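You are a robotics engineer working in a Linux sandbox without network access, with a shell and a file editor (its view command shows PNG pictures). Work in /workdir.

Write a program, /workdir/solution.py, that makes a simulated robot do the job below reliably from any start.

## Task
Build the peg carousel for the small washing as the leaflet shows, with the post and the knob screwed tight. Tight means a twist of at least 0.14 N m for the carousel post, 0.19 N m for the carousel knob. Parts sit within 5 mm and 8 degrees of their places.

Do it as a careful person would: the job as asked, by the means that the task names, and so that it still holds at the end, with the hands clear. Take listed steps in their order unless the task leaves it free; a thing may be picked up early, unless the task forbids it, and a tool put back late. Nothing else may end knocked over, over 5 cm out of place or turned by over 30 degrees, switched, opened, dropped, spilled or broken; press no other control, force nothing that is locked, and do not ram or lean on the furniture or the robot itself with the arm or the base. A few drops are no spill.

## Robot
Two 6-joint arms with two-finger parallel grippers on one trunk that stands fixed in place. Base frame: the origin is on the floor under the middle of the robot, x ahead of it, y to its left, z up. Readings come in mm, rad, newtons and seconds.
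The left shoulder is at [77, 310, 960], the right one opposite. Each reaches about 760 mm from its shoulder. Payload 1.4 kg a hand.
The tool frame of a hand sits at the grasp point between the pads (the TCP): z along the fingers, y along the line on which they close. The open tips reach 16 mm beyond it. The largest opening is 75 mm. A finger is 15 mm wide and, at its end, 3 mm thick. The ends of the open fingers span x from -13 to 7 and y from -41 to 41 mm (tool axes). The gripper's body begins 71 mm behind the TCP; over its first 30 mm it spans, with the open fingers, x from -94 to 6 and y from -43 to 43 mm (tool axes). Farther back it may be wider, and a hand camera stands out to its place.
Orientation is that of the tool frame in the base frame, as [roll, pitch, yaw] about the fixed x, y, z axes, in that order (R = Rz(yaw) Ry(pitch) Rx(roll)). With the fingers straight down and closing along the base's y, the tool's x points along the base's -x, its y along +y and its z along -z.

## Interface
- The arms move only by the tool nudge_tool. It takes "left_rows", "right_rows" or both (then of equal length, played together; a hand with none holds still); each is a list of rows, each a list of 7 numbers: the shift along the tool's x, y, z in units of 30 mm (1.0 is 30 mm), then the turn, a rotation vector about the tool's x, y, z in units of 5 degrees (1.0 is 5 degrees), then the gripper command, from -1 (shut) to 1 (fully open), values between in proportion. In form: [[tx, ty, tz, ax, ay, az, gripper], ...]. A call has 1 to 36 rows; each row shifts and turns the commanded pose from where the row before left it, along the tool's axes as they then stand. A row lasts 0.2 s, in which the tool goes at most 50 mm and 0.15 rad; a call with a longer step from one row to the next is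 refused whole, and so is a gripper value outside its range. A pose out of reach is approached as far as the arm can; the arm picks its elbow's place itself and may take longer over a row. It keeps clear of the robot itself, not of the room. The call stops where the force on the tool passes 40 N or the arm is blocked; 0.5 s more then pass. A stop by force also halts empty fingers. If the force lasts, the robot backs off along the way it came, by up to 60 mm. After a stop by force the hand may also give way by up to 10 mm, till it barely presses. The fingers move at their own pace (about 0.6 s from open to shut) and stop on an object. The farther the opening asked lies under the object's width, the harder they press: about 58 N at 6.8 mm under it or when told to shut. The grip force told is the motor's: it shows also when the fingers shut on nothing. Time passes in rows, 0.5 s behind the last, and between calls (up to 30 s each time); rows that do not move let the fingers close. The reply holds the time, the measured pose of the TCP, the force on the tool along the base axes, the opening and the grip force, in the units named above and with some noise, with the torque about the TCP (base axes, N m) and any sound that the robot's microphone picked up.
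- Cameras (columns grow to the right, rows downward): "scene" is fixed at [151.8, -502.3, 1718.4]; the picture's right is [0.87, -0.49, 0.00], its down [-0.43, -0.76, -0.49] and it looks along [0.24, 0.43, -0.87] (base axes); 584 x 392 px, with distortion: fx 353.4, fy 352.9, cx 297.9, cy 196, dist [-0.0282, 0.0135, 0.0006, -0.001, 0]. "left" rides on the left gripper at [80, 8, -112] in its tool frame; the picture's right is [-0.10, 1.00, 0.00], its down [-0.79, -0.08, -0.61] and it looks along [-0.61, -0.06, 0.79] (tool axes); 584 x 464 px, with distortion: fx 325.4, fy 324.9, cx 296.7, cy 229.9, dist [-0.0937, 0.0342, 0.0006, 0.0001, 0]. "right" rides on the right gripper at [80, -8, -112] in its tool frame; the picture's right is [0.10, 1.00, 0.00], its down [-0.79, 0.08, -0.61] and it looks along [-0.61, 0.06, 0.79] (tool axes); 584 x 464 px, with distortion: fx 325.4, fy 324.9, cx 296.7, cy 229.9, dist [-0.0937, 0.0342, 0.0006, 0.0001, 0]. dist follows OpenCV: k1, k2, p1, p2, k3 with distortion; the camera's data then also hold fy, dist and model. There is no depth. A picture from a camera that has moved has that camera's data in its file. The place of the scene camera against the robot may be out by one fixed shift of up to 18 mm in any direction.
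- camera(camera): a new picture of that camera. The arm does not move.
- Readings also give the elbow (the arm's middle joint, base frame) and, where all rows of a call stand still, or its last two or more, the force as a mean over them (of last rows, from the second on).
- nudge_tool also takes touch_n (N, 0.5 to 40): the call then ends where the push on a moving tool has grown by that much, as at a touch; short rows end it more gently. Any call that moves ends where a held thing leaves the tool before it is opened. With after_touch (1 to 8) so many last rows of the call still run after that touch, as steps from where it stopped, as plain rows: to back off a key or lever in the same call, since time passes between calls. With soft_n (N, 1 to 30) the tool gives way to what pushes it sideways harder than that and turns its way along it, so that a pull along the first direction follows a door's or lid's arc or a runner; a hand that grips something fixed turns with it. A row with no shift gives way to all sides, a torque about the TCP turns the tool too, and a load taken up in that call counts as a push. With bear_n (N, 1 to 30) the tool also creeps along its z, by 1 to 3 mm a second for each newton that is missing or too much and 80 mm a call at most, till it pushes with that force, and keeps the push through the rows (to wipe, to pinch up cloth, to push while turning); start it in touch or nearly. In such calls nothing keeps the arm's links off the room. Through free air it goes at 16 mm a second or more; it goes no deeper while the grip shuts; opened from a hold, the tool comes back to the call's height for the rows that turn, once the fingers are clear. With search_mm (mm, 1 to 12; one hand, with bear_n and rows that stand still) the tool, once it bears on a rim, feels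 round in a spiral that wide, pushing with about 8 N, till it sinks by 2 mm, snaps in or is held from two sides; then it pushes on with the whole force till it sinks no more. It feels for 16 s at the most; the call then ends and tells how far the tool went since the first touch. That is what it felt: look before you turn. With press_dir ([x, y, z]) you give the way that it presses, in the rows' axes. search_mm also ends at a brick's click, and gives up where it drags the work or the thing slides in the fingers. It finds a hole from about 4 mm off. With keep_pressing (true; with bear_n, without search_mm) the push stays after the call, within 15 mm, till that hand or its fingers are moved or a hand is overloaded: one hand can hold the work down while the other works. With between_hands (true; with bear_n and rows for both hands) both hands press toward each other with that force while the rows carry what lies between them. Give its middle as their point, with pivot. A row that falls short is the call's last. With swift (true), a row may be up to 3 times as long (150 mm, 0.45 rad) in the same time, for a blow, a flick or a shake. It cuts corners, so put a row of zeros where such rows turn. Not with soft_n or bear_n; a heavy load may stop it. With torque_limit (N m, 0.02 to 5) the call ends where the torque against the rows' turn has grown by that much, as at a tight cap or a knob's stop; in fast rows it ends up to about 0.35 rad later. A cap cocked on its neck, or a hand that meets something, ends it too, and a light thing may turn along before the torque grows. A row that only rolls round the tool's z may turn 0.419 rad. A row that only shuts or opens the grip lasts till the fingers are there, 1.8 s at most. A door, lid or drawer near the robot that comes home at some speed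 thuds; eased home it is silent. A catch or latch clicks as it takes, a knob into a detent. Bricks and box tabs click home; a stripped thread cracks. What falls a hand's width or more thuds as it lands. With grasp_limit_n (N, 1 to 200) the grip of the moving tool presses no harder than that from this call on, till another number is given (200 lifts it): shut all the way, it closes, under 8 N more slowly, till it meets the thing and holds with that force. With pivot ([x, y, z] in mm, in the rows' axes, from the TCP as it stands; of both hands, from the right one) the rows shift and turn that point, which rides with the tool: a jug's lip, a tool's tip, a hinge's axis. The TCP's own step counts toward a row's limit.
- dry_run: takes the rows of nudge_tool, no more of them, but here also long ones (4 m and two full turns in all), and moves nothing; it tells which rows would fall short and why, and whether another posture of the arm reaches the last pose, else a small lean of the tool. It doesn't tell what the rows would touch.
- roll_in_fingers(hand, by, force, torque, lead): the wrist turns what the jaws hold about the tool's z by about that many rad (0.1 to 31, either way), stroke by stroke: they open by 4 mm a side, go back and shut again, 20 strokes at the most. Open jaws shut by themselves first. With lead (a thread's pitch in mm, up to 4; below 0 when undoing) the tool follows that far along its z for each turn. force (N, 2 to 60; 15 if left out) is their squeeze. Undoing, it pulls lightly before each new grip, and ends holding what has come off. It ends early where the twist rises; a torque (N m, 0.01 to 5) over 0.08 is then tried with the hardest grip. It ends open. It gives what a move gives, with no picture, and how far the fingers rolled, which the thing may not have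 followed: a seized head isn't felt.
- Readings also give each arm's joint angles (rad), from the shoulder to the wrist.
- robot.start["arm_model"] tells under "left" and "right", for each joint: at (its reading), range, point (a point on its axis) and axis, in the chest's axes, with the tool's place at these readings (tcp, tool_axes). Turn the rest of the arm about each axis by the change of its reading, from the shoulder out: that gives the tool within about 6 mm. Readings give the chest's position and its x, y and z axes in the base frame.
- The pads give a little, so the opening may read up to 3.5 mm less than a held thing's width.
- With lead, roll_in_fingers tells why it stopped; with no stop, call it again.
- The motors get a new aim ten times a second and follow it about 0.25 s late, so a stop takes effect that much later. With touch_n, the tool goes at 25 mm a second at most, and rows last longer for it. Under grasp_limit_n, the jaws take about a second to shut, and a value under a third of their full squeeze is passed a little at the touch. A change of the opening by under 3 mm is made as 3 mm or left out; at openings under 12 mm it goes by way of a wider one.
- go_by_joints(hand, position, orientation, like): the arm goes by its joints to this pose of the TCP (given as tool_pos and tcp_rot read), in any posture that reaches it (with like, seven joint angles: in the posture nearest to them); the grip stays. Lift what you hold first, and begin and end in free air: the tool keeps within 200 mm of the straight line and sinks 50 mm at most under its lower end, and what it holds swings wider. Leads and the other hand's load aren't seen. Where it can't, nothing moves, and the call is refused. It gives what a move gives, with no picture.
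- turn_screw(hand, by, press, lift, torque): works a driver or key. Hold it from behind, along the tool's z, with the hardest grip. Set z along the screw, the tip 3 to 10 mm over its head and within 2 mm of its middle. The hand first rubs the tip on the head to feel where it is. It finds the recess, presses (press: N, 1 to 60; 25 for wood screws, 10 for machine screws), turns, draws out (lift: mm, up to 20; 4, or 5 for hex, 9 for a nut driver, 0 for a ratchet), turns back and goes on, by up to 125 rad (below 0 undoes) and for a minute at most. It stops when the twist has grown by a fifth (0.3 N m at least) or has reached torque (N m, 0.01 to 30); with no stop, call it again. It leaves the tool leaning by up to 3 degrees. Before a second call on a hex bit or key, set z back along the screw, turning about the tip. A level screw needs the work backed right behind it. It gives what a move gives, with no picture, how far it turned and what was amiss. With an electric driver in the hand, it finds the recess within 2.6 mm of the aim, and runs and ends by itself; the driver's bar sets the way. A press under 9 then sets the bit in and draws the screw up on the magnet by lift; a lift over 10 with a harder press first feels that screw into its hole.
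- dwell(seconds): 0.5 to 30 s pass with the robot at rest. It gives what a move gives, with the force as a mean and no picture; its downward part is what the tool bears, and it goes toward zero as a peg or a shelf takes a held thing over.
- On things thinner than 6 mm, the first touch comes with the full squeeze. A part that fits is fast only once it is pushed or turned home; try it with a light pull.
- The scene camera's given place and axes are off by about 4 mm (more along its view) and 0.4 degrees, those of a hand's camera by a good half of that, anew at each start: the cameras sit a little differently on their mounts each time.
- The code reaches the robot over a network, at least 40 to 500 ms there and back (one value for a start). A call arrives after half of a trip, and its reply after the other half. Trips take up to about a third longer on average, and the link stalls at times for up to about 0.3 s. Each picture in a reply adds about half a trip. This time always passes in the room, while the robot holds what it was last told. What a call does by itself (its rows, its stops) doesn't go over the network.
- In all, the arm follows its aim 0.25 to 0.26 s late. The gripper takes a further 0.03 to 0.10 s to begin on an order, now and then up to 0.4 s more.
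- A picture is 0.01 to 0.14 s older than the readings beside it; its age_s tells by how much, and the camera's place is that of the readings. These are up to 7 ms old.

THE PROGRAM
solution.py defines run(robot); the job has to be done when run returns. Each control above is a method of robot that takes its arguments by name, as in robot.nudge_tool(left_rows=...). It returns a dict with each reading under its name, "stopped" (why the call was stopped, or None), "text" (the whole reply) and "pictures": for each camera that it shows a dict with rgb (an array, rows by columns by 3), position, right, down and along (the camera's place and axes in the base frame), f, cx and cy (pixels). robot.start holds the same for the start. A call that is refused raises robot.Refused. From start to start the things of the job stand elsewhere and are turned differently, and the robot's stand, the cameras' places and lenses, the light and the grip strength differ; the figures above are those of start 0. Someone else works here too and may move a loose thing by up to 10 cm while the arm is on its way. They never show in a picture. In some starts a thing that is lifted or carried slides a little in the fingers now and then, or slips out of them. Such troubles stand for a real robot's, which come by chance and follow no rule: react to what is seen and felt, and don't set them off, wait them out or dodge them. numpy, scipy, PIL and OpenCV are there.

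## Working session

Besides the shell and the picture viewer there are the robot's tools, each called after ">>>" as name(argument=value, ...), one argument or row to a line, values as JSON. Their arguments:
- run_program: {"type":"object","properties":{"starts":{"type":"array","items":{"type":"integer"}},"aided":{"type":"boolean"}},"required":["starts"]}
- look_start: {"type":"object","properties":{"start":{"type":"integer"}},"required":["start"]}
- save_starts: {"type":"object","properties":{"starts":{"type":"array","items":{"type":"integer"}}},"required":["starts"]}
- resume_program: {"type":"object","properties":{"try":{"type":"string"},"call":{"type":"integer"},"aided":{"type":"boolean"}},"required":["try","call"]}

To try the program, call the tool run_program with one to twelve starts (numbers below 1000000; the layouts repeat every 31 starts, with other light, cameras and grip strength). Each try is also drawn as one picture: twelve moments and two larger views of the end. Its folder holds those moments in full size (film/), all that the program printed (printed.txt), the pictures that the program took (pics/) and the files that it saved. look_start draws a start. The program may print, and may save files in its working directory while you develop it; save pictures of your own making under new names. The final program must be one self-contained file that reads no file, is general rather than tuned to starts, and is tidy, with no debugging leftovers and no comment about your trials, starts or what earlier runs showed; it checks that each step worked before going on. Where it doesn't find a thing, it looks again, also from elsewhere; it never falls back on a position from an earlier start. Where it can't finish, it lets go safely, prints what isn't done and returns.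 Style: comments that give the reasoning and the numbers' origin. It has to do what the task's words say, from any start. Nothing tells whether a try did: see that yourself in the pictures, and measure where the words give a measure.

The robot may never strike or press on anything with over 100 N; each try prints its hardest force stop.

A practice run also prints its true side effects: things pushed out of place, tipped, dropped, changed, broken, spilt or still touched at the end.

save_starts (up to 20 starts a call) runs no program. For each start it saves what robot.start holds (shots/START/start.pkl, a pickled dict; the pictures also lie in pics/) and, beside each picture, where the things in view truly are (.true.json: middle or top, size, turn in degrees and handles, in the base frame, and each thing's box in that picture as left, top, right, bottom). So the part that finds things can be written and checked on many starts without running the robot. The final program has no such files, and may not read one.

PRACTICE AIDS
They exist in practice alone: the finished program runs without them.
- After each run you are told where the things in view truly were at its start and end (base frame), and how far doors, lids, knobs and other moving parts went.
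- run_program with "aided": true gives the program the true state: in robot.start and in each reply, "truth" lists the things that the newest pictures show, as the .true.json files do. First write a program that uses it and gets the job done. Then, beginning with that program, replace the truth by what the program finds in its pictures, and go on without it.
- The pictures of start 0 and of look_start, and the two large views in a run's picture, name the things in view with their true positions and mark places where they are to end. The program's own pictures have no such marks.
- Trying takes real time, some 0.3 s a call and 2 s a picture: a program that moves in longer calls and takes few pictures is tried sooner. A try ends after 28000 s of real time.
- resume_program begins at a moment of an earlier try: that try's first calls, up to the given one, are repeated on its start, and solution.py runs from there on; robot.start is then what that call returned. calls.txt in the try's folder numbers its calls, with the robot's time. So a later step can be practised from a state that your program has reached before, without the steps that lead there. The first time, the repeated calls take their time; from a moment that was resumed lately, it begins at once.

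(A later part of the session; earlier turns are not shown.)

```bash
        ray = points - eye
        length = np.linalg.norm(ray, axis=1)
        ray, end = ray / length[:, None], length - slack
        hidden = np.zeros(len(points), bool)
        with np.errstate(all="ignore"):
            for planes in self.hulls:
                rate = ray @ planes[:, :3].T
                t = (planes[:, 3] - 0.03 - planes[:, :3] @ eye) / rate
                entry, leave = np.where(rate < 0, t, 0).max(1), np.where(rate >= 0, t, 1e9).min(1)
                hidden |= (entry < leave) & (entry < end)
            for r0, z0, r1, z1 in self.cones:
                if z0 == z1:
                    t = (z0 - eye[2]) / ray[:, 2]
                    r = np.hypot(eye[0] + t * ray[:, 0], eye[1] + t * ray[:, 1])
                    hidden |= (t > 0) & (t < end) & (r > min(r0, r1)) & (r < max(r0, r1))
                    continue
                k = (r1 - r0) / (z1 - z0)
                r = r0 + k * (eye[2] - z0)
                a = ray[:, 0] ** 2 + ray[:, 1] ** 2 - (k * ray[:, 2]) ** 2
                b = ray[:, :2] @ eye[:2] - r * k * ray[:, 2]
                root = np.sqrt(b * b - a * (eye[0] ** 2 + eye[1] ** 2 - r * r))
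                for t in ((-b - root) / a, (-b + root) / a):
                    z = eye[2] + t * ray[:, 2]
                    hidden |= (t > 0) & (t < end) & (z > min(z0, z1)) & (z < max(z0, z1))
        return hidden

    def distance(self, points):
        """How far each point is from the body; 0 within it."""
        d = np.full(len(points), 1e9)
        for T, half in self.boxes:
            d = np.minimum(d, np.linalg.norm(np.maximum(np.abs(apply(T, points)) - half, 0), axis=1))
        if len(self.cones):
            p = np.c_[np.hypot(points[:, 0], points[:, 1]), points[:, 2]][:, None] - self.cones[:, :2]
            side = self.cones[:, 2:] - self.cones[:, :2]
            t = np.clip((p * side).sum(2) / (side * side).sum(1), 0, 1)
            with np.errstate(all="ignore"):
                s = p[..., 1] / side[:, 1]
                inside = ((s >= 0) & (s < 1) & (s * side[:, 0] > p[..., 0])).sum(1) % 2 == 1
            d = np.minimum(d, np.where(inside, 0, np.linalg.norm(p - t[..., None] * side, axis=2).min(1)))
        return d


# The kit's measures, taken from close pictures of its parts. Each part's origin is under its middle.
TABLE_Z, TRAY_Z = 755.0, 761.0
SOCKETS = [at(yaw=60 * k) @ at(31) for k in range(6)]  # on the hub
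TENON_X, EYE_X = -55.5, 52.8  # along an arm
PEG_HOLDERS = [at(x, y) for y in (-124.2, -62.2, -0.2) for x in (-95, -33)]  # from their tray's middle
POST_HOLDER = at(85, 116)
ARM_RESTS = [at(6, y) for y in range(-134, 87, 44)]


def make_shapes():
    foot = Shape(None, 3.5).turned(
        [(0, 0), (75, 0), (75, 16), (71, 20), (8.5, 20), (8.5, 23.7), (3.1, 23.7), (3.1, 32), (0, 32)], faint=(1,))
    dish = Shape("teal", 3.5).turned([(10, 0), (56, 0), (66, 22), (62.9, 22), (53.9, 3.9), (10, 3.9), (10, 0)], (6,))
    post = Shape("white").turned([(0, 0), (11, 0), (11, 150), (7, 150), (7, 199), (5, 202), (3, 202), (3, 210), (0, 210)],
                                 faint=(5, 6, 7))
    hub = Shape("white").turned([(7.5, 0), (44, 0), (44, 4), (12, 4), (12, 47.8), (7.5, 47.8), (7.5, 0)], (0, 3, 6))
    for T in SOCKETS:
        hub.socket(T, 16.1, 11.1, 2.65, 4, 25.9, lower_edges=False)
    arm = Shape("teal").box(-63, -48.5, -4.85, 4.85, 0, 34).box(-63, 42.5, -4.85, 4.85, 22.6, 34)
    arm.socket(at(EYE_X), 14.6, 11.6, 2.95, 20.4, 34).rect(-63, 42.5, 9.7, 34, sides=(0, 2, 3))
    arm.rect(-48.5, 42.5, 9.7, 22.6, sides=(0, 2)).rect(-63, -48.5, 9.7, 0)
    arm.uprights([-63], 9.7, 0, 34).uprights([-48.5], 9.7, 0, 22.6)
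    disc = Shape("white").turned([(12.7, 0), (41, 0), (41, 3), (18, 3), (18, 13.8), (12.7, 13.8), (12.7, 0)], (6,))
    knob = Shape("teal", 2).turned([(0, 0), (17, 0), (17, 17), (12.1, 21.7), (0, 21.7)])
    peg = Shape("yellow", 2).turned([(0, 50), (10.5, 50), (10.5, 61), (8, 64), (0, 64)], faint=(2,))
    peg.box(-6.5, 6.5, -4.9, 4.9, 0, 50).uprights((-6.5, 6.5), 9.8, 0, 32).rect(-6.5, 6.5, 9.8, 0)
    peg_tray, arm_tray = Shape(None, 3), Shape(None, 3)
    for tray in (peg_tray, arm_tray):
        for s in (-1, 1):
            tray.box(*sorted((s * 127, s * 134)), -169, 169, -6, 10).box(-134, 134, *sorted((s * 162, s * 169)), -6, 10)
        tray.box(-134, 134, -169, 169, -6, -1)
    for T in PEG_HOLDERS:
        peg_tray.socket(T, 15.2, 11.8, 2.7, 0, 23.8)
    peg_tray.socket(POST_HOLDER, 24.1, 24.1, 2.55, 0, 40)
    for T in ARM_RESTS:
        T = T @ at(EYE_X)
        arm_tray.box(-10, 10, -9.8, 9.8, 0, 20.4, T).rect(-10, 10, 19.6, 20.4, T).uprights((-10, 10), 19.6, 0, 20, T)
    return {"foot": foot, "dish": dish.cored((30, 2), (48, 2)), "post": post.cored([(0, 0, 10), (0, 0, 195)]),
            "hub": hub.cored((10, 44), (18, 2)), "arm": arm.cored([(-55, 0, 28), (40, 0, 28)], [(-55, 0, 5), (-55, 0, 20)]),
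            "disc": disc.cored((30, 2)), "knob": knob.cored((8, 13)), "peg": peg.cored((4, 57), [(0, 0, 4), (0, 0, 20)]),
            "peg tray": peg_tray, "arm tray": arm_tray}


SHAPES = make_shapes()

# A finger's cross-sections as the cameras show them: z, x from, x to and thickness, in tool axes.
FINGER = [(16, -7, 6, 3.5), (0, -20, 6.5, 6), (-12, -32, 7, 7.8), (-30, -55, 7.6, 14), (-47, -100, 8.2, 20.5),
          (-64, -102, 10, 26)]


def hand_outline(opening):
    """The gripper, a little enlarged, as that which hides things from its own camera."""
    hand = Shape().box(-100, 13, -opening / 2 - 31, opening / 2 + 31, -135, -60)
    for s, (a, b) in itertools.product((-1, 1), zip(FINGER, FINGER[1:])):
        hand.hull([(x, s * (opening / 2 + y), z) for z, x0, x1, thick in (a, b) for x in (x0, x1) for y in (0, thick)], 1.2)
    return hand


def finger_edges(opening):
    """The fingers' straight edges; where they show tells how the camera sits on the hand."""
    fingers = Shape(None, 2.2)
    for s in (-1, 1):
        for a, b in (((6, 3.5, 14), (6.3, 7.3, -9)), ((7.1, 9.05, -17), (8.1, 20.4, -47)), ((6, 0, 15.7), (6, 3, 15.7)),
                     ((-9.7, 0.4, 12), (-29.9, 1.5, -8)), ((5.4, 0.4, 12), (8.3, 1.5, -40))):
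            fingers.line(*[(x, s * (opening / 2 + y), z) for x, y, z in (a, b)])
    return fingers


def hand_balls(opening):
    """Balls (x, y, z, radius) that cover the fingers, the gripper's body and the camera on its stalk."""
    balls = []
    table = np.array(FINGER)[::-1]
    for z in (16, 12, 8, 4, 0, -5, -10, -16, -23, -30, -38, -47, -56, -64):
        x0, x1, thick = (np.interp(z, table[:, 0], table[:, k]) for k in (1, 2, 3))
        for x, y, s in itertools.product(np.linspace(x0, x1, 2 + int((x1 - x0) / (6 - z / 7))), (0, thick), (-1, 1)):
            balls.append((x, s * (opening / 2 + y), z, 0))
    balls += [(x, y, z, 12) for x in range(-84, 1, 21) for y in (-33, -11, 11, 33) for z in (-72, -90)]
    balls += [(-44, 0, z, 33) for z in (-105, -135, -165)] + [(x, 0, -114, 11) for x in (-5, 10, 25, 40, 55)]
    return np.array(balls + [(84, 0, -117, 25)])


def link_balls(points, axes):
    """Balls that cover the forearm and the wrist with its yaw motor, in the base frame."""
    forearm = [(*p, 45) for p in np.linspace(points[2], points[3], 6)]
    return np.array(forearm + [(*(points[4] + axes[4] * out), 36) for out in (45, 72)])
E
cat > c_picture.py <<'E'


# ---------------------------------------------------------------------------------- pictures

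class Picture:
    """A picture with its lens model and the measures of edges and colours that the fits need."""
    BINS, PAD = 12, 64

    def __init__(self, data):
        self.rgb = data["rgb"]
        self.focal, self.centre = np.array([data["f"], data["fy"]]), np.array([data["cx"], data["cy"]])
        self.dist = np.array(data["dist"], float)
        u, _, v = np.linalg.svd(np.array([data["right"], data["down"], data["along"]], float).T)
        self.given = pose(u @ v, data["position"])
        self.pose = self.given
        self.smooth = cv2.GaussianBlur(self.rgb.astype(np.float32), (0, 0), 0.6)
        self.maps = {}

    def pixels(self, X):
        """Where points of the camera's frame show."""
        n = X[..., :2] / np.maximum(X[..., 2:], 1e-3)
        x, y = n[..., 0], n[..., 1]
        r = np.minimum(x * x + y * y, 3)
        k1, k2, p1, p2 = self.dist[:4]
        g = 1 + k1 * r + k2 * r * r
        return self.centre + self.focal * np.stack(
            [x * g + 2 * p1 * x * y + p2 * (r + 2 * x * x), y * g + p1 * (r + 2 * y * y) + 2 * p2 * x * y], -1)

    def project(self, points):
        return self.pixels(apply(inv(self.pose), points))

    def on_level(self, pixels, z):
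        """Where the rays through these pixels meet the height z."""
        K = np.array([[self.focal[0], 0, self.centre[0]], [0, self.focal[1], self.centre[1]], [0, 0, 1]])
        n = cv2.undistortPoints(np.array(pixels, float).reshape(-1, 1, 2), K, self.dist).reshape(-1, 2)
        rays = np.c_[n, np.ones(len(n))] @ self.pose[:3, :3].T
        return self.pose[:3, 3] + rays * ((z - self.pose[2, 3]) / np.minimum(rays[:, 2], -1e-3))[:, None]

    def shows(self, u, margin=4):
        return ((u > margin) & (u < np.array(self.rgb.shape[1::-1]) - 1 - margin)).all(-1)

    @staticmethod
    def sample(image, u):
        u = np.clip(u, -10, 2000).astype(np.float32)
        if u.ndim == 2:
            return Picture.sample(image, u[:, None])[:, 0]
        return cv2.remap(image, u[..., 0], u[..., 1], cv2.INTER_LINEAR, borderMode=cv2.BORDER_REPLICATE)

    def edge_pixels(self, X, tangents):
        """For edge points: the pixel, the normal there, and the pixels that 1 mm of the edge takes up."""
        u = self.pixels(X)
        t = (self.pixels(X + 0.1 * tangents) - u) * 10
        length = np.maximum(np.linalg.norm(t, axis=-1), 1e-9)
        return u, np.stack([-t[..., 1], t[..., 0]], -1) / length[..., None], length

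    def pixel_rates(self, X):
        """How the pixels of points move for each mm along the camera's axes."""
        u = self.pixels(X)
        return np.stack([self.pixels(X + 0.01 * e) - u for e in np.eye(3)], -1) * 100

    def find_edges(self, u, normals, reach):
        """The offset along its normal of the likeliest edge near each pixel, and its contrast."""
        k = int(2 * reach) + 3
        d = np.arange(-k, k + 1) * 0.5
        grid, along = u[:, None] + d[None, :, None] * normals[:, None], normals[:, None, ::-1] * [1, -1]
        colour = sum(self.sample(self.smooth, grid + s * along) for s in (-1, 0, 1)) / 3
        g, d = np.linalg.norm(colour[:, 2:] - colour[:, :-2], axis=2), d[1:-1]
        peak = (g[:, 1:-1] >= g[:, :-2]) & (g[:, 1:-1] > g[:, 2:])
        merit = peak * np.minimum(g[:, 1:-1], 25) * np.exp(-0.5 * (d[1:-1] / (0.6 * reach)) ** 2)
        i, j = np.arange(len(u)), merit.argmax(1) + 1
        a, b, c = g[i, j - 1], g[i, j], g[i, j + 1]
        return d[j] + 0.25 * np.clip((a - c) / np.minimum(a - 2 * b + c, -1e-6), -1, 1), b * (merit.max(1) > 0)

    def edge_maps(self):
        """For each of 12 directions, how much each pixel (padded) looks like an edge with that normal."""
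        if "edges" not in self.maps:
            image = cv2.GaussianBlur(self.smooth, (0, 0), 0.9)
            gx, gy = cv2.Sobel(image, -1, 1, 0) / 8, cv2.Sobel(image, -1, 0, 1) / 8
            xx, yy, xy = (gx * gx).sum(2), (gy * gy).sum(2), (gx * gy).sum(2)
            g, angle = np.sqrt(xx + yy), 0.5 * np.arctan2(2 * xy, xx - yy)
            maps = [g / (g + 6) * np.square(np.square(np.square(np.cos(angle - np.float32(np.pi * k / self.BINS)))))
                    for k in range(self.BINS)]
            self.maps["edges"] = np.stack([np.pad(m, self.PAD) for m in maps])
        return self.maps["edges"]

    def bins(self, normals):
        return np.round(np.arctan2(normals[..., 1], normals[..., 0]) / np.pi * self.BINS).astype(int) % self.BINS

    def shift_scores(self, u, normals, reach):
        """How well these edge pixels match the picture for each shift of up to reach pixels."""
        maps, scores = self.edge_maps(), np.zeros((2 * reach + 1,) * 2, np.float32)
        near = self.shows(u, reach + 1 - self.PAD)
        for k, (x, y) in zip(self.bins(normals[near]), np.round(u[near]).astype(int) + self.PAD):
            scores += maps[k, y - reach:y + reach + 1, x - reach:x + reach + 1]
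        return scores / len(u)

    def colour_map(self, colour):
        """0 to 1 for each pixel. The bounds part teal and yellow from the brown wood and the grey trays."""
        if colour not in self.maps:
            r, g, b = cv2.split(self.smooth + 4)
            if colour == "teal":
                level = np.minimum((g - r) / g - 0.10, (b - r) / g - 0.04) * 12
            elif colour == "yellow":
                level = np.minimum((g - b) / g - 0.33, g / r - 0.66) * 12
            else:
                level = np.minimum(np.minimum(b, g) / r - 0.6, r / g - 0.85) * 12 * (g > 70)
            self.maps[colour] = np.clip(level, 0, 1)
        return self.maps[colour]


def unhidden(X, bodies):
    """The indices of the points X (camera frame) that none of the bodies (shape, pose there) hides."""
    keep = np.arange(len(X))
    for shape, T in bodies:
        corners = apply(T, shape.corners)
        if not len(keep) or not len(corners) or corners[:, 2].max() < 0:
            continue
        near = np.arange(len(keep))
        if corners[:, 2].min() > 5:
            box, x = corners[:, :2] / corners[:, 2:], X[keep, :2] / X[keep, 2:]
            near = np.flatnonzero((x > box.min(0)).all(1) & (x < box.max(0)).all(1))
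        if len(near):
            back = inv(T)
            keep = np.delete(keep, near[shape.hides(back[:3, 3], apply(back, X[keep[near]]))])
    return keep


def seen_edges(picture, shape, T, others):
    """The edge points and tangents (in its own frame) that show of a shape at T in the camera's frame."""
    points, tangents = shape.edges(inv(T)[:3, 3])
    X = apply(T, points)
    u, _, length = picture.edge_pixels(X, tangents @ T[:3, :3].T)
    keep = np.flatnonzero((X[:, 2] > 20) & picture.shows(u) & (length * X[:, 2] > 0.25 * picture.focal[0]))
    keep = keep[unhidden(X[keep], [(shape, T)] + others)]
    return points[keep], tangents[keep]


def colour_share(picture, shape, T, others):
    """The share of a shape's unhidden core that shows its colour; 1 where that can't be told."""
    X = apply(T, shape.core)
    X = X[(X[:, 2] > 20) & picture.shows(picture.pixels(X))]
    X = X[unhidden(X, others)]
    return float(picture.sample(picture.colour_map(shape.colour), picture.pixels(X)).mean()) if len(X) > 3 else 1.0


class Fit:
    """The pose of a shape against the camera that best joins its edges with a guess and its covariance.

    step is the change from the guess, in the shape's axes. info and pull are the edges' own normal
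    equations for that step, and quality is the share of the edges that were found where they belong.
    """
    EDGE_SIGMA = 0.7  # px; an edge point scatters by 0.3 px, but neighbours err alike

    def __init__(self, picture, shape, guess, cov, others):
        self.picture, self.shape, self.guess, self.others = picture, shape, guess, others
        self.root = np.linalg.cholesky(cov + spread(1e-3, 1e-3))
        self.step, self.quality, self.colour = np.zeros(6), 0.0, 0.0
        self.points, self.tangents = seen_edges(picture, shape, guess, others)
        self.count = len(self.points)
        if self.count < 12:
            return
        trials = [self.refine(step, reaches) for step, reaches in self.starts()]
        self.step = max(trials, key=lambda t: t[0] - 0.002 * np.sum(np.linalg.solve(self.root, t[1]) ** 2))[1]
        self.points, self.tangents = seen_edges(picture, shape, self.pose(), others)
        self.count = len(self.points)
        if self.count >= 12:
            self.quality, self.step, self.info, self.pull = self.refine(self.step, (2, 1.5))
            self.colour = colour_share(picture, shape, self.pose(), others)

    def pose(self, step=None):
        return self.guess @ from_step(self.step if step is None else step)

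    def rates(self, T, points):
        """How the pixels of points move with a step of the shape: n by 2 by 6."""
        J = self.picture.pixel_rates(apply(T, points)) @ T[:3, :3]
        return np.concatenate([J, np.cross(points[:, None], J)], 2)

    def starts(self):
        """Steps to refine from: a search over shifts in the picture and over the largest other motions."""
        every = slice(None, None, 1 + len(self.points) // 150)
        points, tangents = self.points[every], self.tangents[every]
        G = self.rates(self.guess, points) @ self.root
        shift = G.mean(0)
        rest = (G - shift).reshape(-1, 6)
        sizes, modes = np.linalg.eigh(rest.T @ rest / len(points))
        sizes = np.sqrt(np.maximum(sizes, 0))
        shift_cov = shift @ shift.T + 0.25 * np.eye(2)
        reach = int(min(3.5 * np.sqrt(np.linalg.eigvalsh(shift_cov)[1]) + 1, 45))
        if reach < 4 and sizes[-1] < 0.8:
            return [(np.zeros(6), (3, 2))]
        grids = [np.linspace(-2, 2, 1 + 2 * min(int(size * 0.8), most)) if size > 1.25 else [0]
                 for size, most in zip(sizes[:-4:-1], (4, 2, 1))]
        offsets = np.stack(np.meshgrid(*[np.arange(-reach, reach + 1)] * 2), -1)
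        found = []
        for weights in itertools.product(*grids):
            z = modes[:, :-4:-1] @ weights
            z -= shift.T @ np.linalg.solve(shift_cov, shift @ z)
            T = self.pose(self.root @ z)
            u, normals, _ = self.picture.edge_pixels(apply(T, points), tangents @ T[:3, :3].T)
            scores = self.picture.shift_scores(u, normals, reach)
            scores -= 0.003 * (((offsets @ np.linalg.inv(shift_cov)) * offsets).sum(-1) + z @ z)
            best = np.unravel_index(scores.argmax(), scores.shape)
            found.append((scores[best], self.root @ (z + shift.T @ np.linalg.solve(shift_cov, offsets[best]))))
        found.sort(key=lambda f: -f[0])
        return [(step, (4, 3, 3, 2, 2) if sizes[-1] > 1 else (3, 2, 2)) for _, step in found[:3]]

    def refine(self, step, reaches):
        for reach in reaches:
            T = self.pose(step)
            u, normals, length = self.picture.edge_pixels(apply(T, self.points), self.tangents @ T[:3, :3].T)
            offset, contrast = self.picture.find_edges(u, normals, reach)
            J = np.einsum("nk,nkj->nj", normals, self.rates(T, self.points))
            J[:, :3] = J[:, :3] @ rot(step[3:]).T
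            room = np.minimum(length * self.shape.spacing / 3, 1)  # samples closer than 3 px tell the same
            trust = room * np.clip((contrast - 2) / 14, 0, 1) * self.picture.shows(u) / self.EDGE_SIGMA ** 2
            target, miss = offset + J @ step, offset
            for _ in range(3):
                weight = trust / (1 + (3 * miss / reach) ** 2) ** 2
                info, pull = J.T @ (J * weight[:, None]), J.T @ (weight * target)
                step = self.root @ np.linalg.solve(np.eye(6) + self.root.T @ info @ self.root, self.root.T @ pull)
                miss = target - J @ step
        quality = np.sum(room * np.clip((contrast - 2) / 6, 0, 1) * np.exp(-miss ** 2)) / room.sum()
        return float(quality), step, info, pull
E
cat > d_world.py <<'E'


# -------------------------------------------------------------------------------- the filter

class Thing:
    """A part or a tray. T is its pose in the base frame, or in the tool frame of the hand that holds it."""

    def __init__(self, kind, T, index):
        self.kind, self.shape, self.T, self.index = kind, SHAPES[kind], T, index
        self.holder = None
        self.fitted = False  # it is on the carousel
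        self.sight = None  # what the newest picture showed of it: True, False (it isn't there) or None


class World:
    """An error-state Kalman filter over the poses of all things and the errors of both arms.

    An arm's errors are: an offset of each joint, a shift of its base, the sag of each joint under the
    arm's weight, the seat of its camera, and some play in each joint that fades as the arm moves on.
    """
    OFFSET, SHIFT, SAG, SEAT, PLAY = (slice(*s) for s in ((0, 6), (6, 9), (9, 15), (15, 21), (21, 27)))
    PLAY_SIGMA = np.array([0.1, 0.1, 0.12, 0.15, 0.2, 0.25]) * DEG
    # The task gives 2 to 6 degrees at the hand (mostly from the wrist), and 2 mm and 0.25 degrees for a camera.
    PRIOR = np.r_[np.array([0.7, 1, 1.3, 3, 2.5, 2.5]) * DEG, [9] * 3, 1e-5, 0.003, 0.003, 0.01, 0.01, 0.01,
                  [2.2] * 3, [0.25 * DEG] * 3, PLAY_SIGMA]

    def __init__(self, mounts, joints):
        self.mounts, self.joints = mounts, dict(joints)
        self.index = {side: np.arange(27) + 27 * k for k, side in enumerate(BASES)}
        self.errors = {side: np.zeros(27) for side in BASES}
        self.cov = np.diag(np.tile(self.PRIOR, 2) ** 2)
        self.things = []

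    # The arms

    def fading(self, side, q):
        return np.exp(-np.abs(q - self.joints[side]).sum() / 0.8)

    def bent(self, side, q, torques):
        e = self.errors[side]
        return e[self.OFFSET] + e[self.SAG] * torques + e[self.PLAY] * self.fading(side, q)

    def true_chain(self, side, q):
        """chain() as the arm truly stands when its joints read q."""
        T, points, axes = chain(side, q + self.bent(side, q, weight_torques(*chain(side, q))))
        shift = self.errors[side][self.SHIFT]
        return moved(T, shift), points + shift, axes

    def tool(self, side):
        return self.true_chain(side, self.joints[side])[0]

    def joints_for(self, side, T):
        """What the joints have to read for the tool to be truly at T."""
        true = joints_for(side, moved(T, -self.errors[side][self.SHIFT]))
        torques = weight_torques(*chain(side, true))
        return true - self.bent(side, true - self.bent(side, true, torques), torques)

    def follow(self, side, q):
        """Takes a new reading of the joints."""
        keep, play = self.fading(side, q), self.index[side][self.PLAY]
        self.errors[side][self.PLAY] *= keep
        self.cov[play] *= keep
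        self.cov[:, play] *= keep
        self.cov[play, play] += (1 - keep ** 2) * self.PLAY_SIGMA ** 2
        self.joints[side] = q

    def tool_rates(self, side):
        """The step of the tool, in its own axes, for a change of the state."""
        q = self.joints[side]
        T, points, axes = self.true_chain(side, q)
        back = T[:3, :3].T
        J = np.r_[back @ np.cross(axes, T[:3, 3] - points).T, back @ axes.T]
        rates = np.zeros((6, len(self.cov)))
        rates[:, self.index[side]] = np.c_[J, np.r_[back, np.zeros((3, 3))], J * weight_torques(*chain(side, q)),
                                           np.zeros((6, 6)), J]
        return rates

    def mount(self, side):
        return self.mounts[side] @ from_step(self.errors[side][self.SEAT])

    # The things

    def all(self, kind, **state):
        return [t for t in self.things if t.kind == kind and all(getattr(t, k) == v for k, v in state.items())]

    def one(self, kind):
        return next(iter(self.all(kind)), None)

    def place(self, thing):
        return self.tool(thing.holder) @ thing.T if thing.holder else thing.T

    def unit(self, index):
        return np.eye(len(self.cov))[index]

    def place_rates(self, thing):
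        rates = self.unit(thing.index)
        return rates + adjoint(inv(thing.T)) @ self.tool_rates(thing.holder) if thing.holder else rates

    def redefine(self, thing, T, rates, noise, holder=None):
        """Gives a thing a new pose whose error is rates times the state's error, plus noise."""
        row = rates @ self.cov
        own = row @ rates.T + noise
        self.cov[thing.index], self.cov[:, thing.index] = row, row.T
        self.cov[np.ix_(thing.index, thing.index)] = own
        thing.T, thing.holder = T, holder

    def add(self, kind, T, noise):
        thing = Thing(kind, T, np.arange(6) + len(self.cov))
        self.cov = np.pad(self.cov, (0, 6))
        self.things.append(thing)
        self.reset(thing, T, noise)
        return thing

    def reset(self, thing, T, noise):
        self.redefine(thing, T, np.zeros((6, len(self.cov))), noise)

    def seat(self, thing, parent, T, noise):
        """The thing now lies at T in its parent's frame."""
        self.redefine(thing, self.place(parent) @ T, adjoint(inv(T)) @ self.place_rates(parent), noise)

    def take(self, thing, side, noise):
        T = inv(self.tool(side)) @ self.place(thing)
        self.redefine(thing, T, self.place_rates(thing) - adjoint(inv(T)) @ self.tool_rates(side), noise, side)

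    def leave(self, thing, noise):
        self.redefine(thing, self.place(thing), self.place_rates(thing), noise)

    def loosen(self, things, noise, frame=None, motion=np.eye(4)):
        """The things have moved as one body, by a motion with that noise, both in the given frame."""
        frame = things[0].T if frame is None else frame
        rates = np.zeros((len(self.cov), 6))
        for thing in things:
            thing.T = frame @ motion @ inv(frame) @ thing.T
            rates[thing.index] = adjoint(inv(thing.T) @ frame)
        self.cov += rates @ noise @ rates.T

    def update(self, rates, info, pull):
        """Takes in a measurement of rates times the state, given by its normal equations."""
        across = self.cov @ rates.T
        gain = across @ np.linalg.inv(np.eye(len(info)) + info @ rates @ across)
        change = gain @ pull
        self.cov -= gain @ info @ across.T
        self.cov = (self.cov + self.cov.T) / 2
        for side in BASES:
            self.errors[side] += change[self.index[side]]
        for thing in self.things:
            thing.T = thing.T @ from_step(change[thing.index])

    def measure(self, rates, values, sigmas):
        info = np.diag(1 / np.square(np.ones(len(rates)) * sigmas))
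        self.update(np.array(rates), info, info @ values)

    # Pictures

    def in_camera(self, side, thing):
        """A thing's pose in a hand camera's frame and its rates; the tool frame itself for no thing."""
        mount = self.mount(side)
        if thing is None:
            T, rates = inv(mount), np.zeros((6, len(self.cov)))
        elif thing.holder == side:
            T, rates = inv(mount) @ thing.T, self.unit(thing.index)
        else:
            T = inv(self.tool(side) @ mount) @ self.place(thing)
            rates = self.place_rates(thing) - adjoint(inv(mount @ T)) @ self.tool_rates(side)
        return T, rates - adjoint(inv(T)) @ self.unit(self.index[side][self.SEAT])

    def bodies(self, side, openings, but=None):
        """All that may hide something from a hand's camera, with the poses in that camera's frame."""
        back = inv(self.tool(side) @ self.mount(side))
        return ([(cached(hand_outline, round(openings[s])), back @ self.tool(s)) for s in BASES]
                + [(t.shape, back @ self.place(t)) for t in self.things if t is not but])

    def fit(self, picture, side, thing, others, extra=0, shape=None):
        T, rates = self.in_camera(side, thing)
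        fit = Fit(picture, shape or thing.shape, T, rates @ self.cov @ rates.T + extra, others)
        fit.state_rates = rates
        return fit

    def accept(self, fit):
        """Takes in a fit, but with no more weight than the shapes' own accuracy of about 0.15 mm deserves."""
        centre = fit.points.mean(0)
        size = 2 * np.sqrt(((fit.points - centre) ** 2).sum(1).mean())
        ray = centre - inv(fit.guess)[:3, 3]
        floor = spread(0.08, 0.15 / size / DEG)
        floor[:3, :3] += np.outer(ray, ray) * (0.15 / size) ** 2
        A = adjoint(at(*centre))
        damping = np.linalg.inv(np.eye(6) + fit.info @ A @ floor @ A.T)
        self.update(fit.state_rates, damping @ fit.info, damping @ fit.pull)


CACHE = {}


def cached(function, *arguments):
    key = (function, arguments)
    if key not in CACHE:
        CACHE[key] = function(*arguments)
    return CACHE[key]
E
cd ..; cat > build.py <<'E'
import glob,sys
s=''.join(open(f).read() for f in sorted(glob.glob('/workdir/dev/src/*.py')))
open('/workdir/dev/prog.py','w').write(s)
E
python3 build.py; cat > t1.py <<'E'
import pickle,json,time
from prog import *
import kin
np.set_printoptions(precision=2,suppress=True,linewidth=170)
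q=np.array([.3,.4,1.2,1.,.3,.7]); T,P,A=chain('left',q); print(joints_for('left',T),np.abs(kin.fk('left',q)-T).max())
for j in range(6):
    d=np.zeros(6); d[j]=1e-5; T2=chain('left',q+d)[0]; print(np.abs(rotvec(T2[:3,:3]@T[:3,:3].T)/1e-5-A[j]).max().round(4),np.abs((T2-T)[:3,3]/1e-5-np.cross(A[j],T[:3,3]-P[j])).max().round(2),end='|')
print(weight_torques(T,P,A))
E
python3 t1.py
```

```text
[0.3 0.4 1.2 1.  0.3 0.7] 4.440892098500626e-16
0.0 0.0|0.0 0.0|0.0 0.0|0.0 0.0|0.0 0.0|0.0 0.0|[ 0.    8.68  5.56  0.72 -0.11 -0.01]
```

```bash
cd /workdir; ls -la . dev dev/src runs; wc -l dev/src/*.py; cat dev/build.py
```

```text
.:
total 36
drwxr-xr-x  8 agent agent 4096 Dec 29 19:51 .
drwxr-xr-x 22 root  root  4096 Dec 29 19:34 ..
drwxr-xr-x  4 agent agent 4096 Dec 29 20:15 dev
drwxr-xr-x  2 agent agent 4096 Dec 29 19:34 pics
drwxr-xr-x  5 agent agent 4096 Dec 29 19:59 runs
drwxr-xr-x 33 agent agent 4096 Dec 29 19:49 shots
-rw-r--r--  1 agent agent 2022 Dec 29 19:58 solution.py
drwxr-xr-x  3 agent agent 4096 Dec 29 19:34 start0
drwxr-xr-x  2 agent agent 4096 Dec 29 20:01 v

dev:
total 164
drwxr-xr-x 4 agent agent  4096 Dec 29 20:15 .
drwxr-xr-x 8 agent agent  4096 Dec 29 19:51 ..
drwxr-xr-x 2 agent agent  4096 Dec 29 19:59 __pycache__
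-rw-r--r-- 1 agent agent 11860 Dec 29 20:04 b0.pkl
-rw-r--r-- 1 agent agent 13170 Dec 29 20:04 b1.pkl
-rw-r--r-- 1 agent agent 13110 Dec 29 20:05 b2.pkl
-rw-r--r-- 1 agent agent   136 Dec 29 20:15 build.py
-rw-r--r-- 1 agent agent  1977 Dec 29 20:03 bundle.py
-rw-r--r-- 1 agent agent  3570 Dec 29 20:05 bundle2.py
-rw-r--r-- 1 agent agent  1533 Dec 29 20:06 errfit.py
-rw-r--r-- 1 agent agent  2536 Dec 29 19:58 ex.py
-rw-r--r-- 1 agent agent   989 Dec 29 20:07 fing.py
-rw-r--r-- 1 agent agent  2501 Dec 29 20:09 fing2.py
-rw-r--r-- 1 agent agent  1094 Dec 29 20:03 fitgeo.py
-rw-r--r-- 1 agent agent  3043 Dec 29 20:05 geo.py
-rw-r--r-- 1 agent agent  2167 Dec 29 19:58 kin.py
-rw-r--r-- 1 agent agent 39847 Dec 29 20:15 prog.py
-rw-r--r-- 1 agent agent   771 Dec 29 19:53 sheet.py
drwxr-xr-x 2 agent agent  4096 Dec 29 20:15 src
-rw-r--r-- 1 agent agent   482 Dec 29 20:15 t1.py
-rw-r--r-- 1 agent agent   815 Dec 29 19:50 util.py
-rw-r--r-- 1 agent agent  9059 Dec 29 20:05 vis.py

dev/src:
total 56
drwxr-xr-x 2 agent agent  4096 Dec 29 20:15 .
drwxr-xr-x 4 agent agent  4096 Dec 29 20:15 ..
-rw-r--r-- 1 agent agent  6537 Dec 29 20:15 a_geometry.py
-rw-r--r-- 1 agent agent 12649 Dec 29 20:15 b_shapes.py
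-rw-r--r-- 1 agent agent 11931 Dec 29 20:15 c_picture.py
-rw-r--r-- 1 agent agent  8730 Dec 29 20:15 d_world.py

runs:
total 20
drwxr-xr-x 5 agent agent 4096 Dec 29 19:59 .
drwxr-xr-x 8 agent agent 4096 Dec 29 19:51 ..
drwxr-xr-x 4 agent agent 4096 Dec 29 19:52 003_start0
drwxr-xr-x 4 agent agent 4096 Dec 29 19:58 004_start0
drwxr-xr-x 4 agent agent 4096 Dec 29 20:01 005_start22
  188 dev/src/a_geometry.py
  228 dev/src/b_shapes.py
  223 dev/src/c_picture.py
  198 dev/src/d_world.py
  837 total
import glob,sys
s=''.join(open(f).read() for f in sorted(glob.glob('/workdir/dev/src/*.py')))
open('/workdir/dev/prog.py','w').write(s)
```

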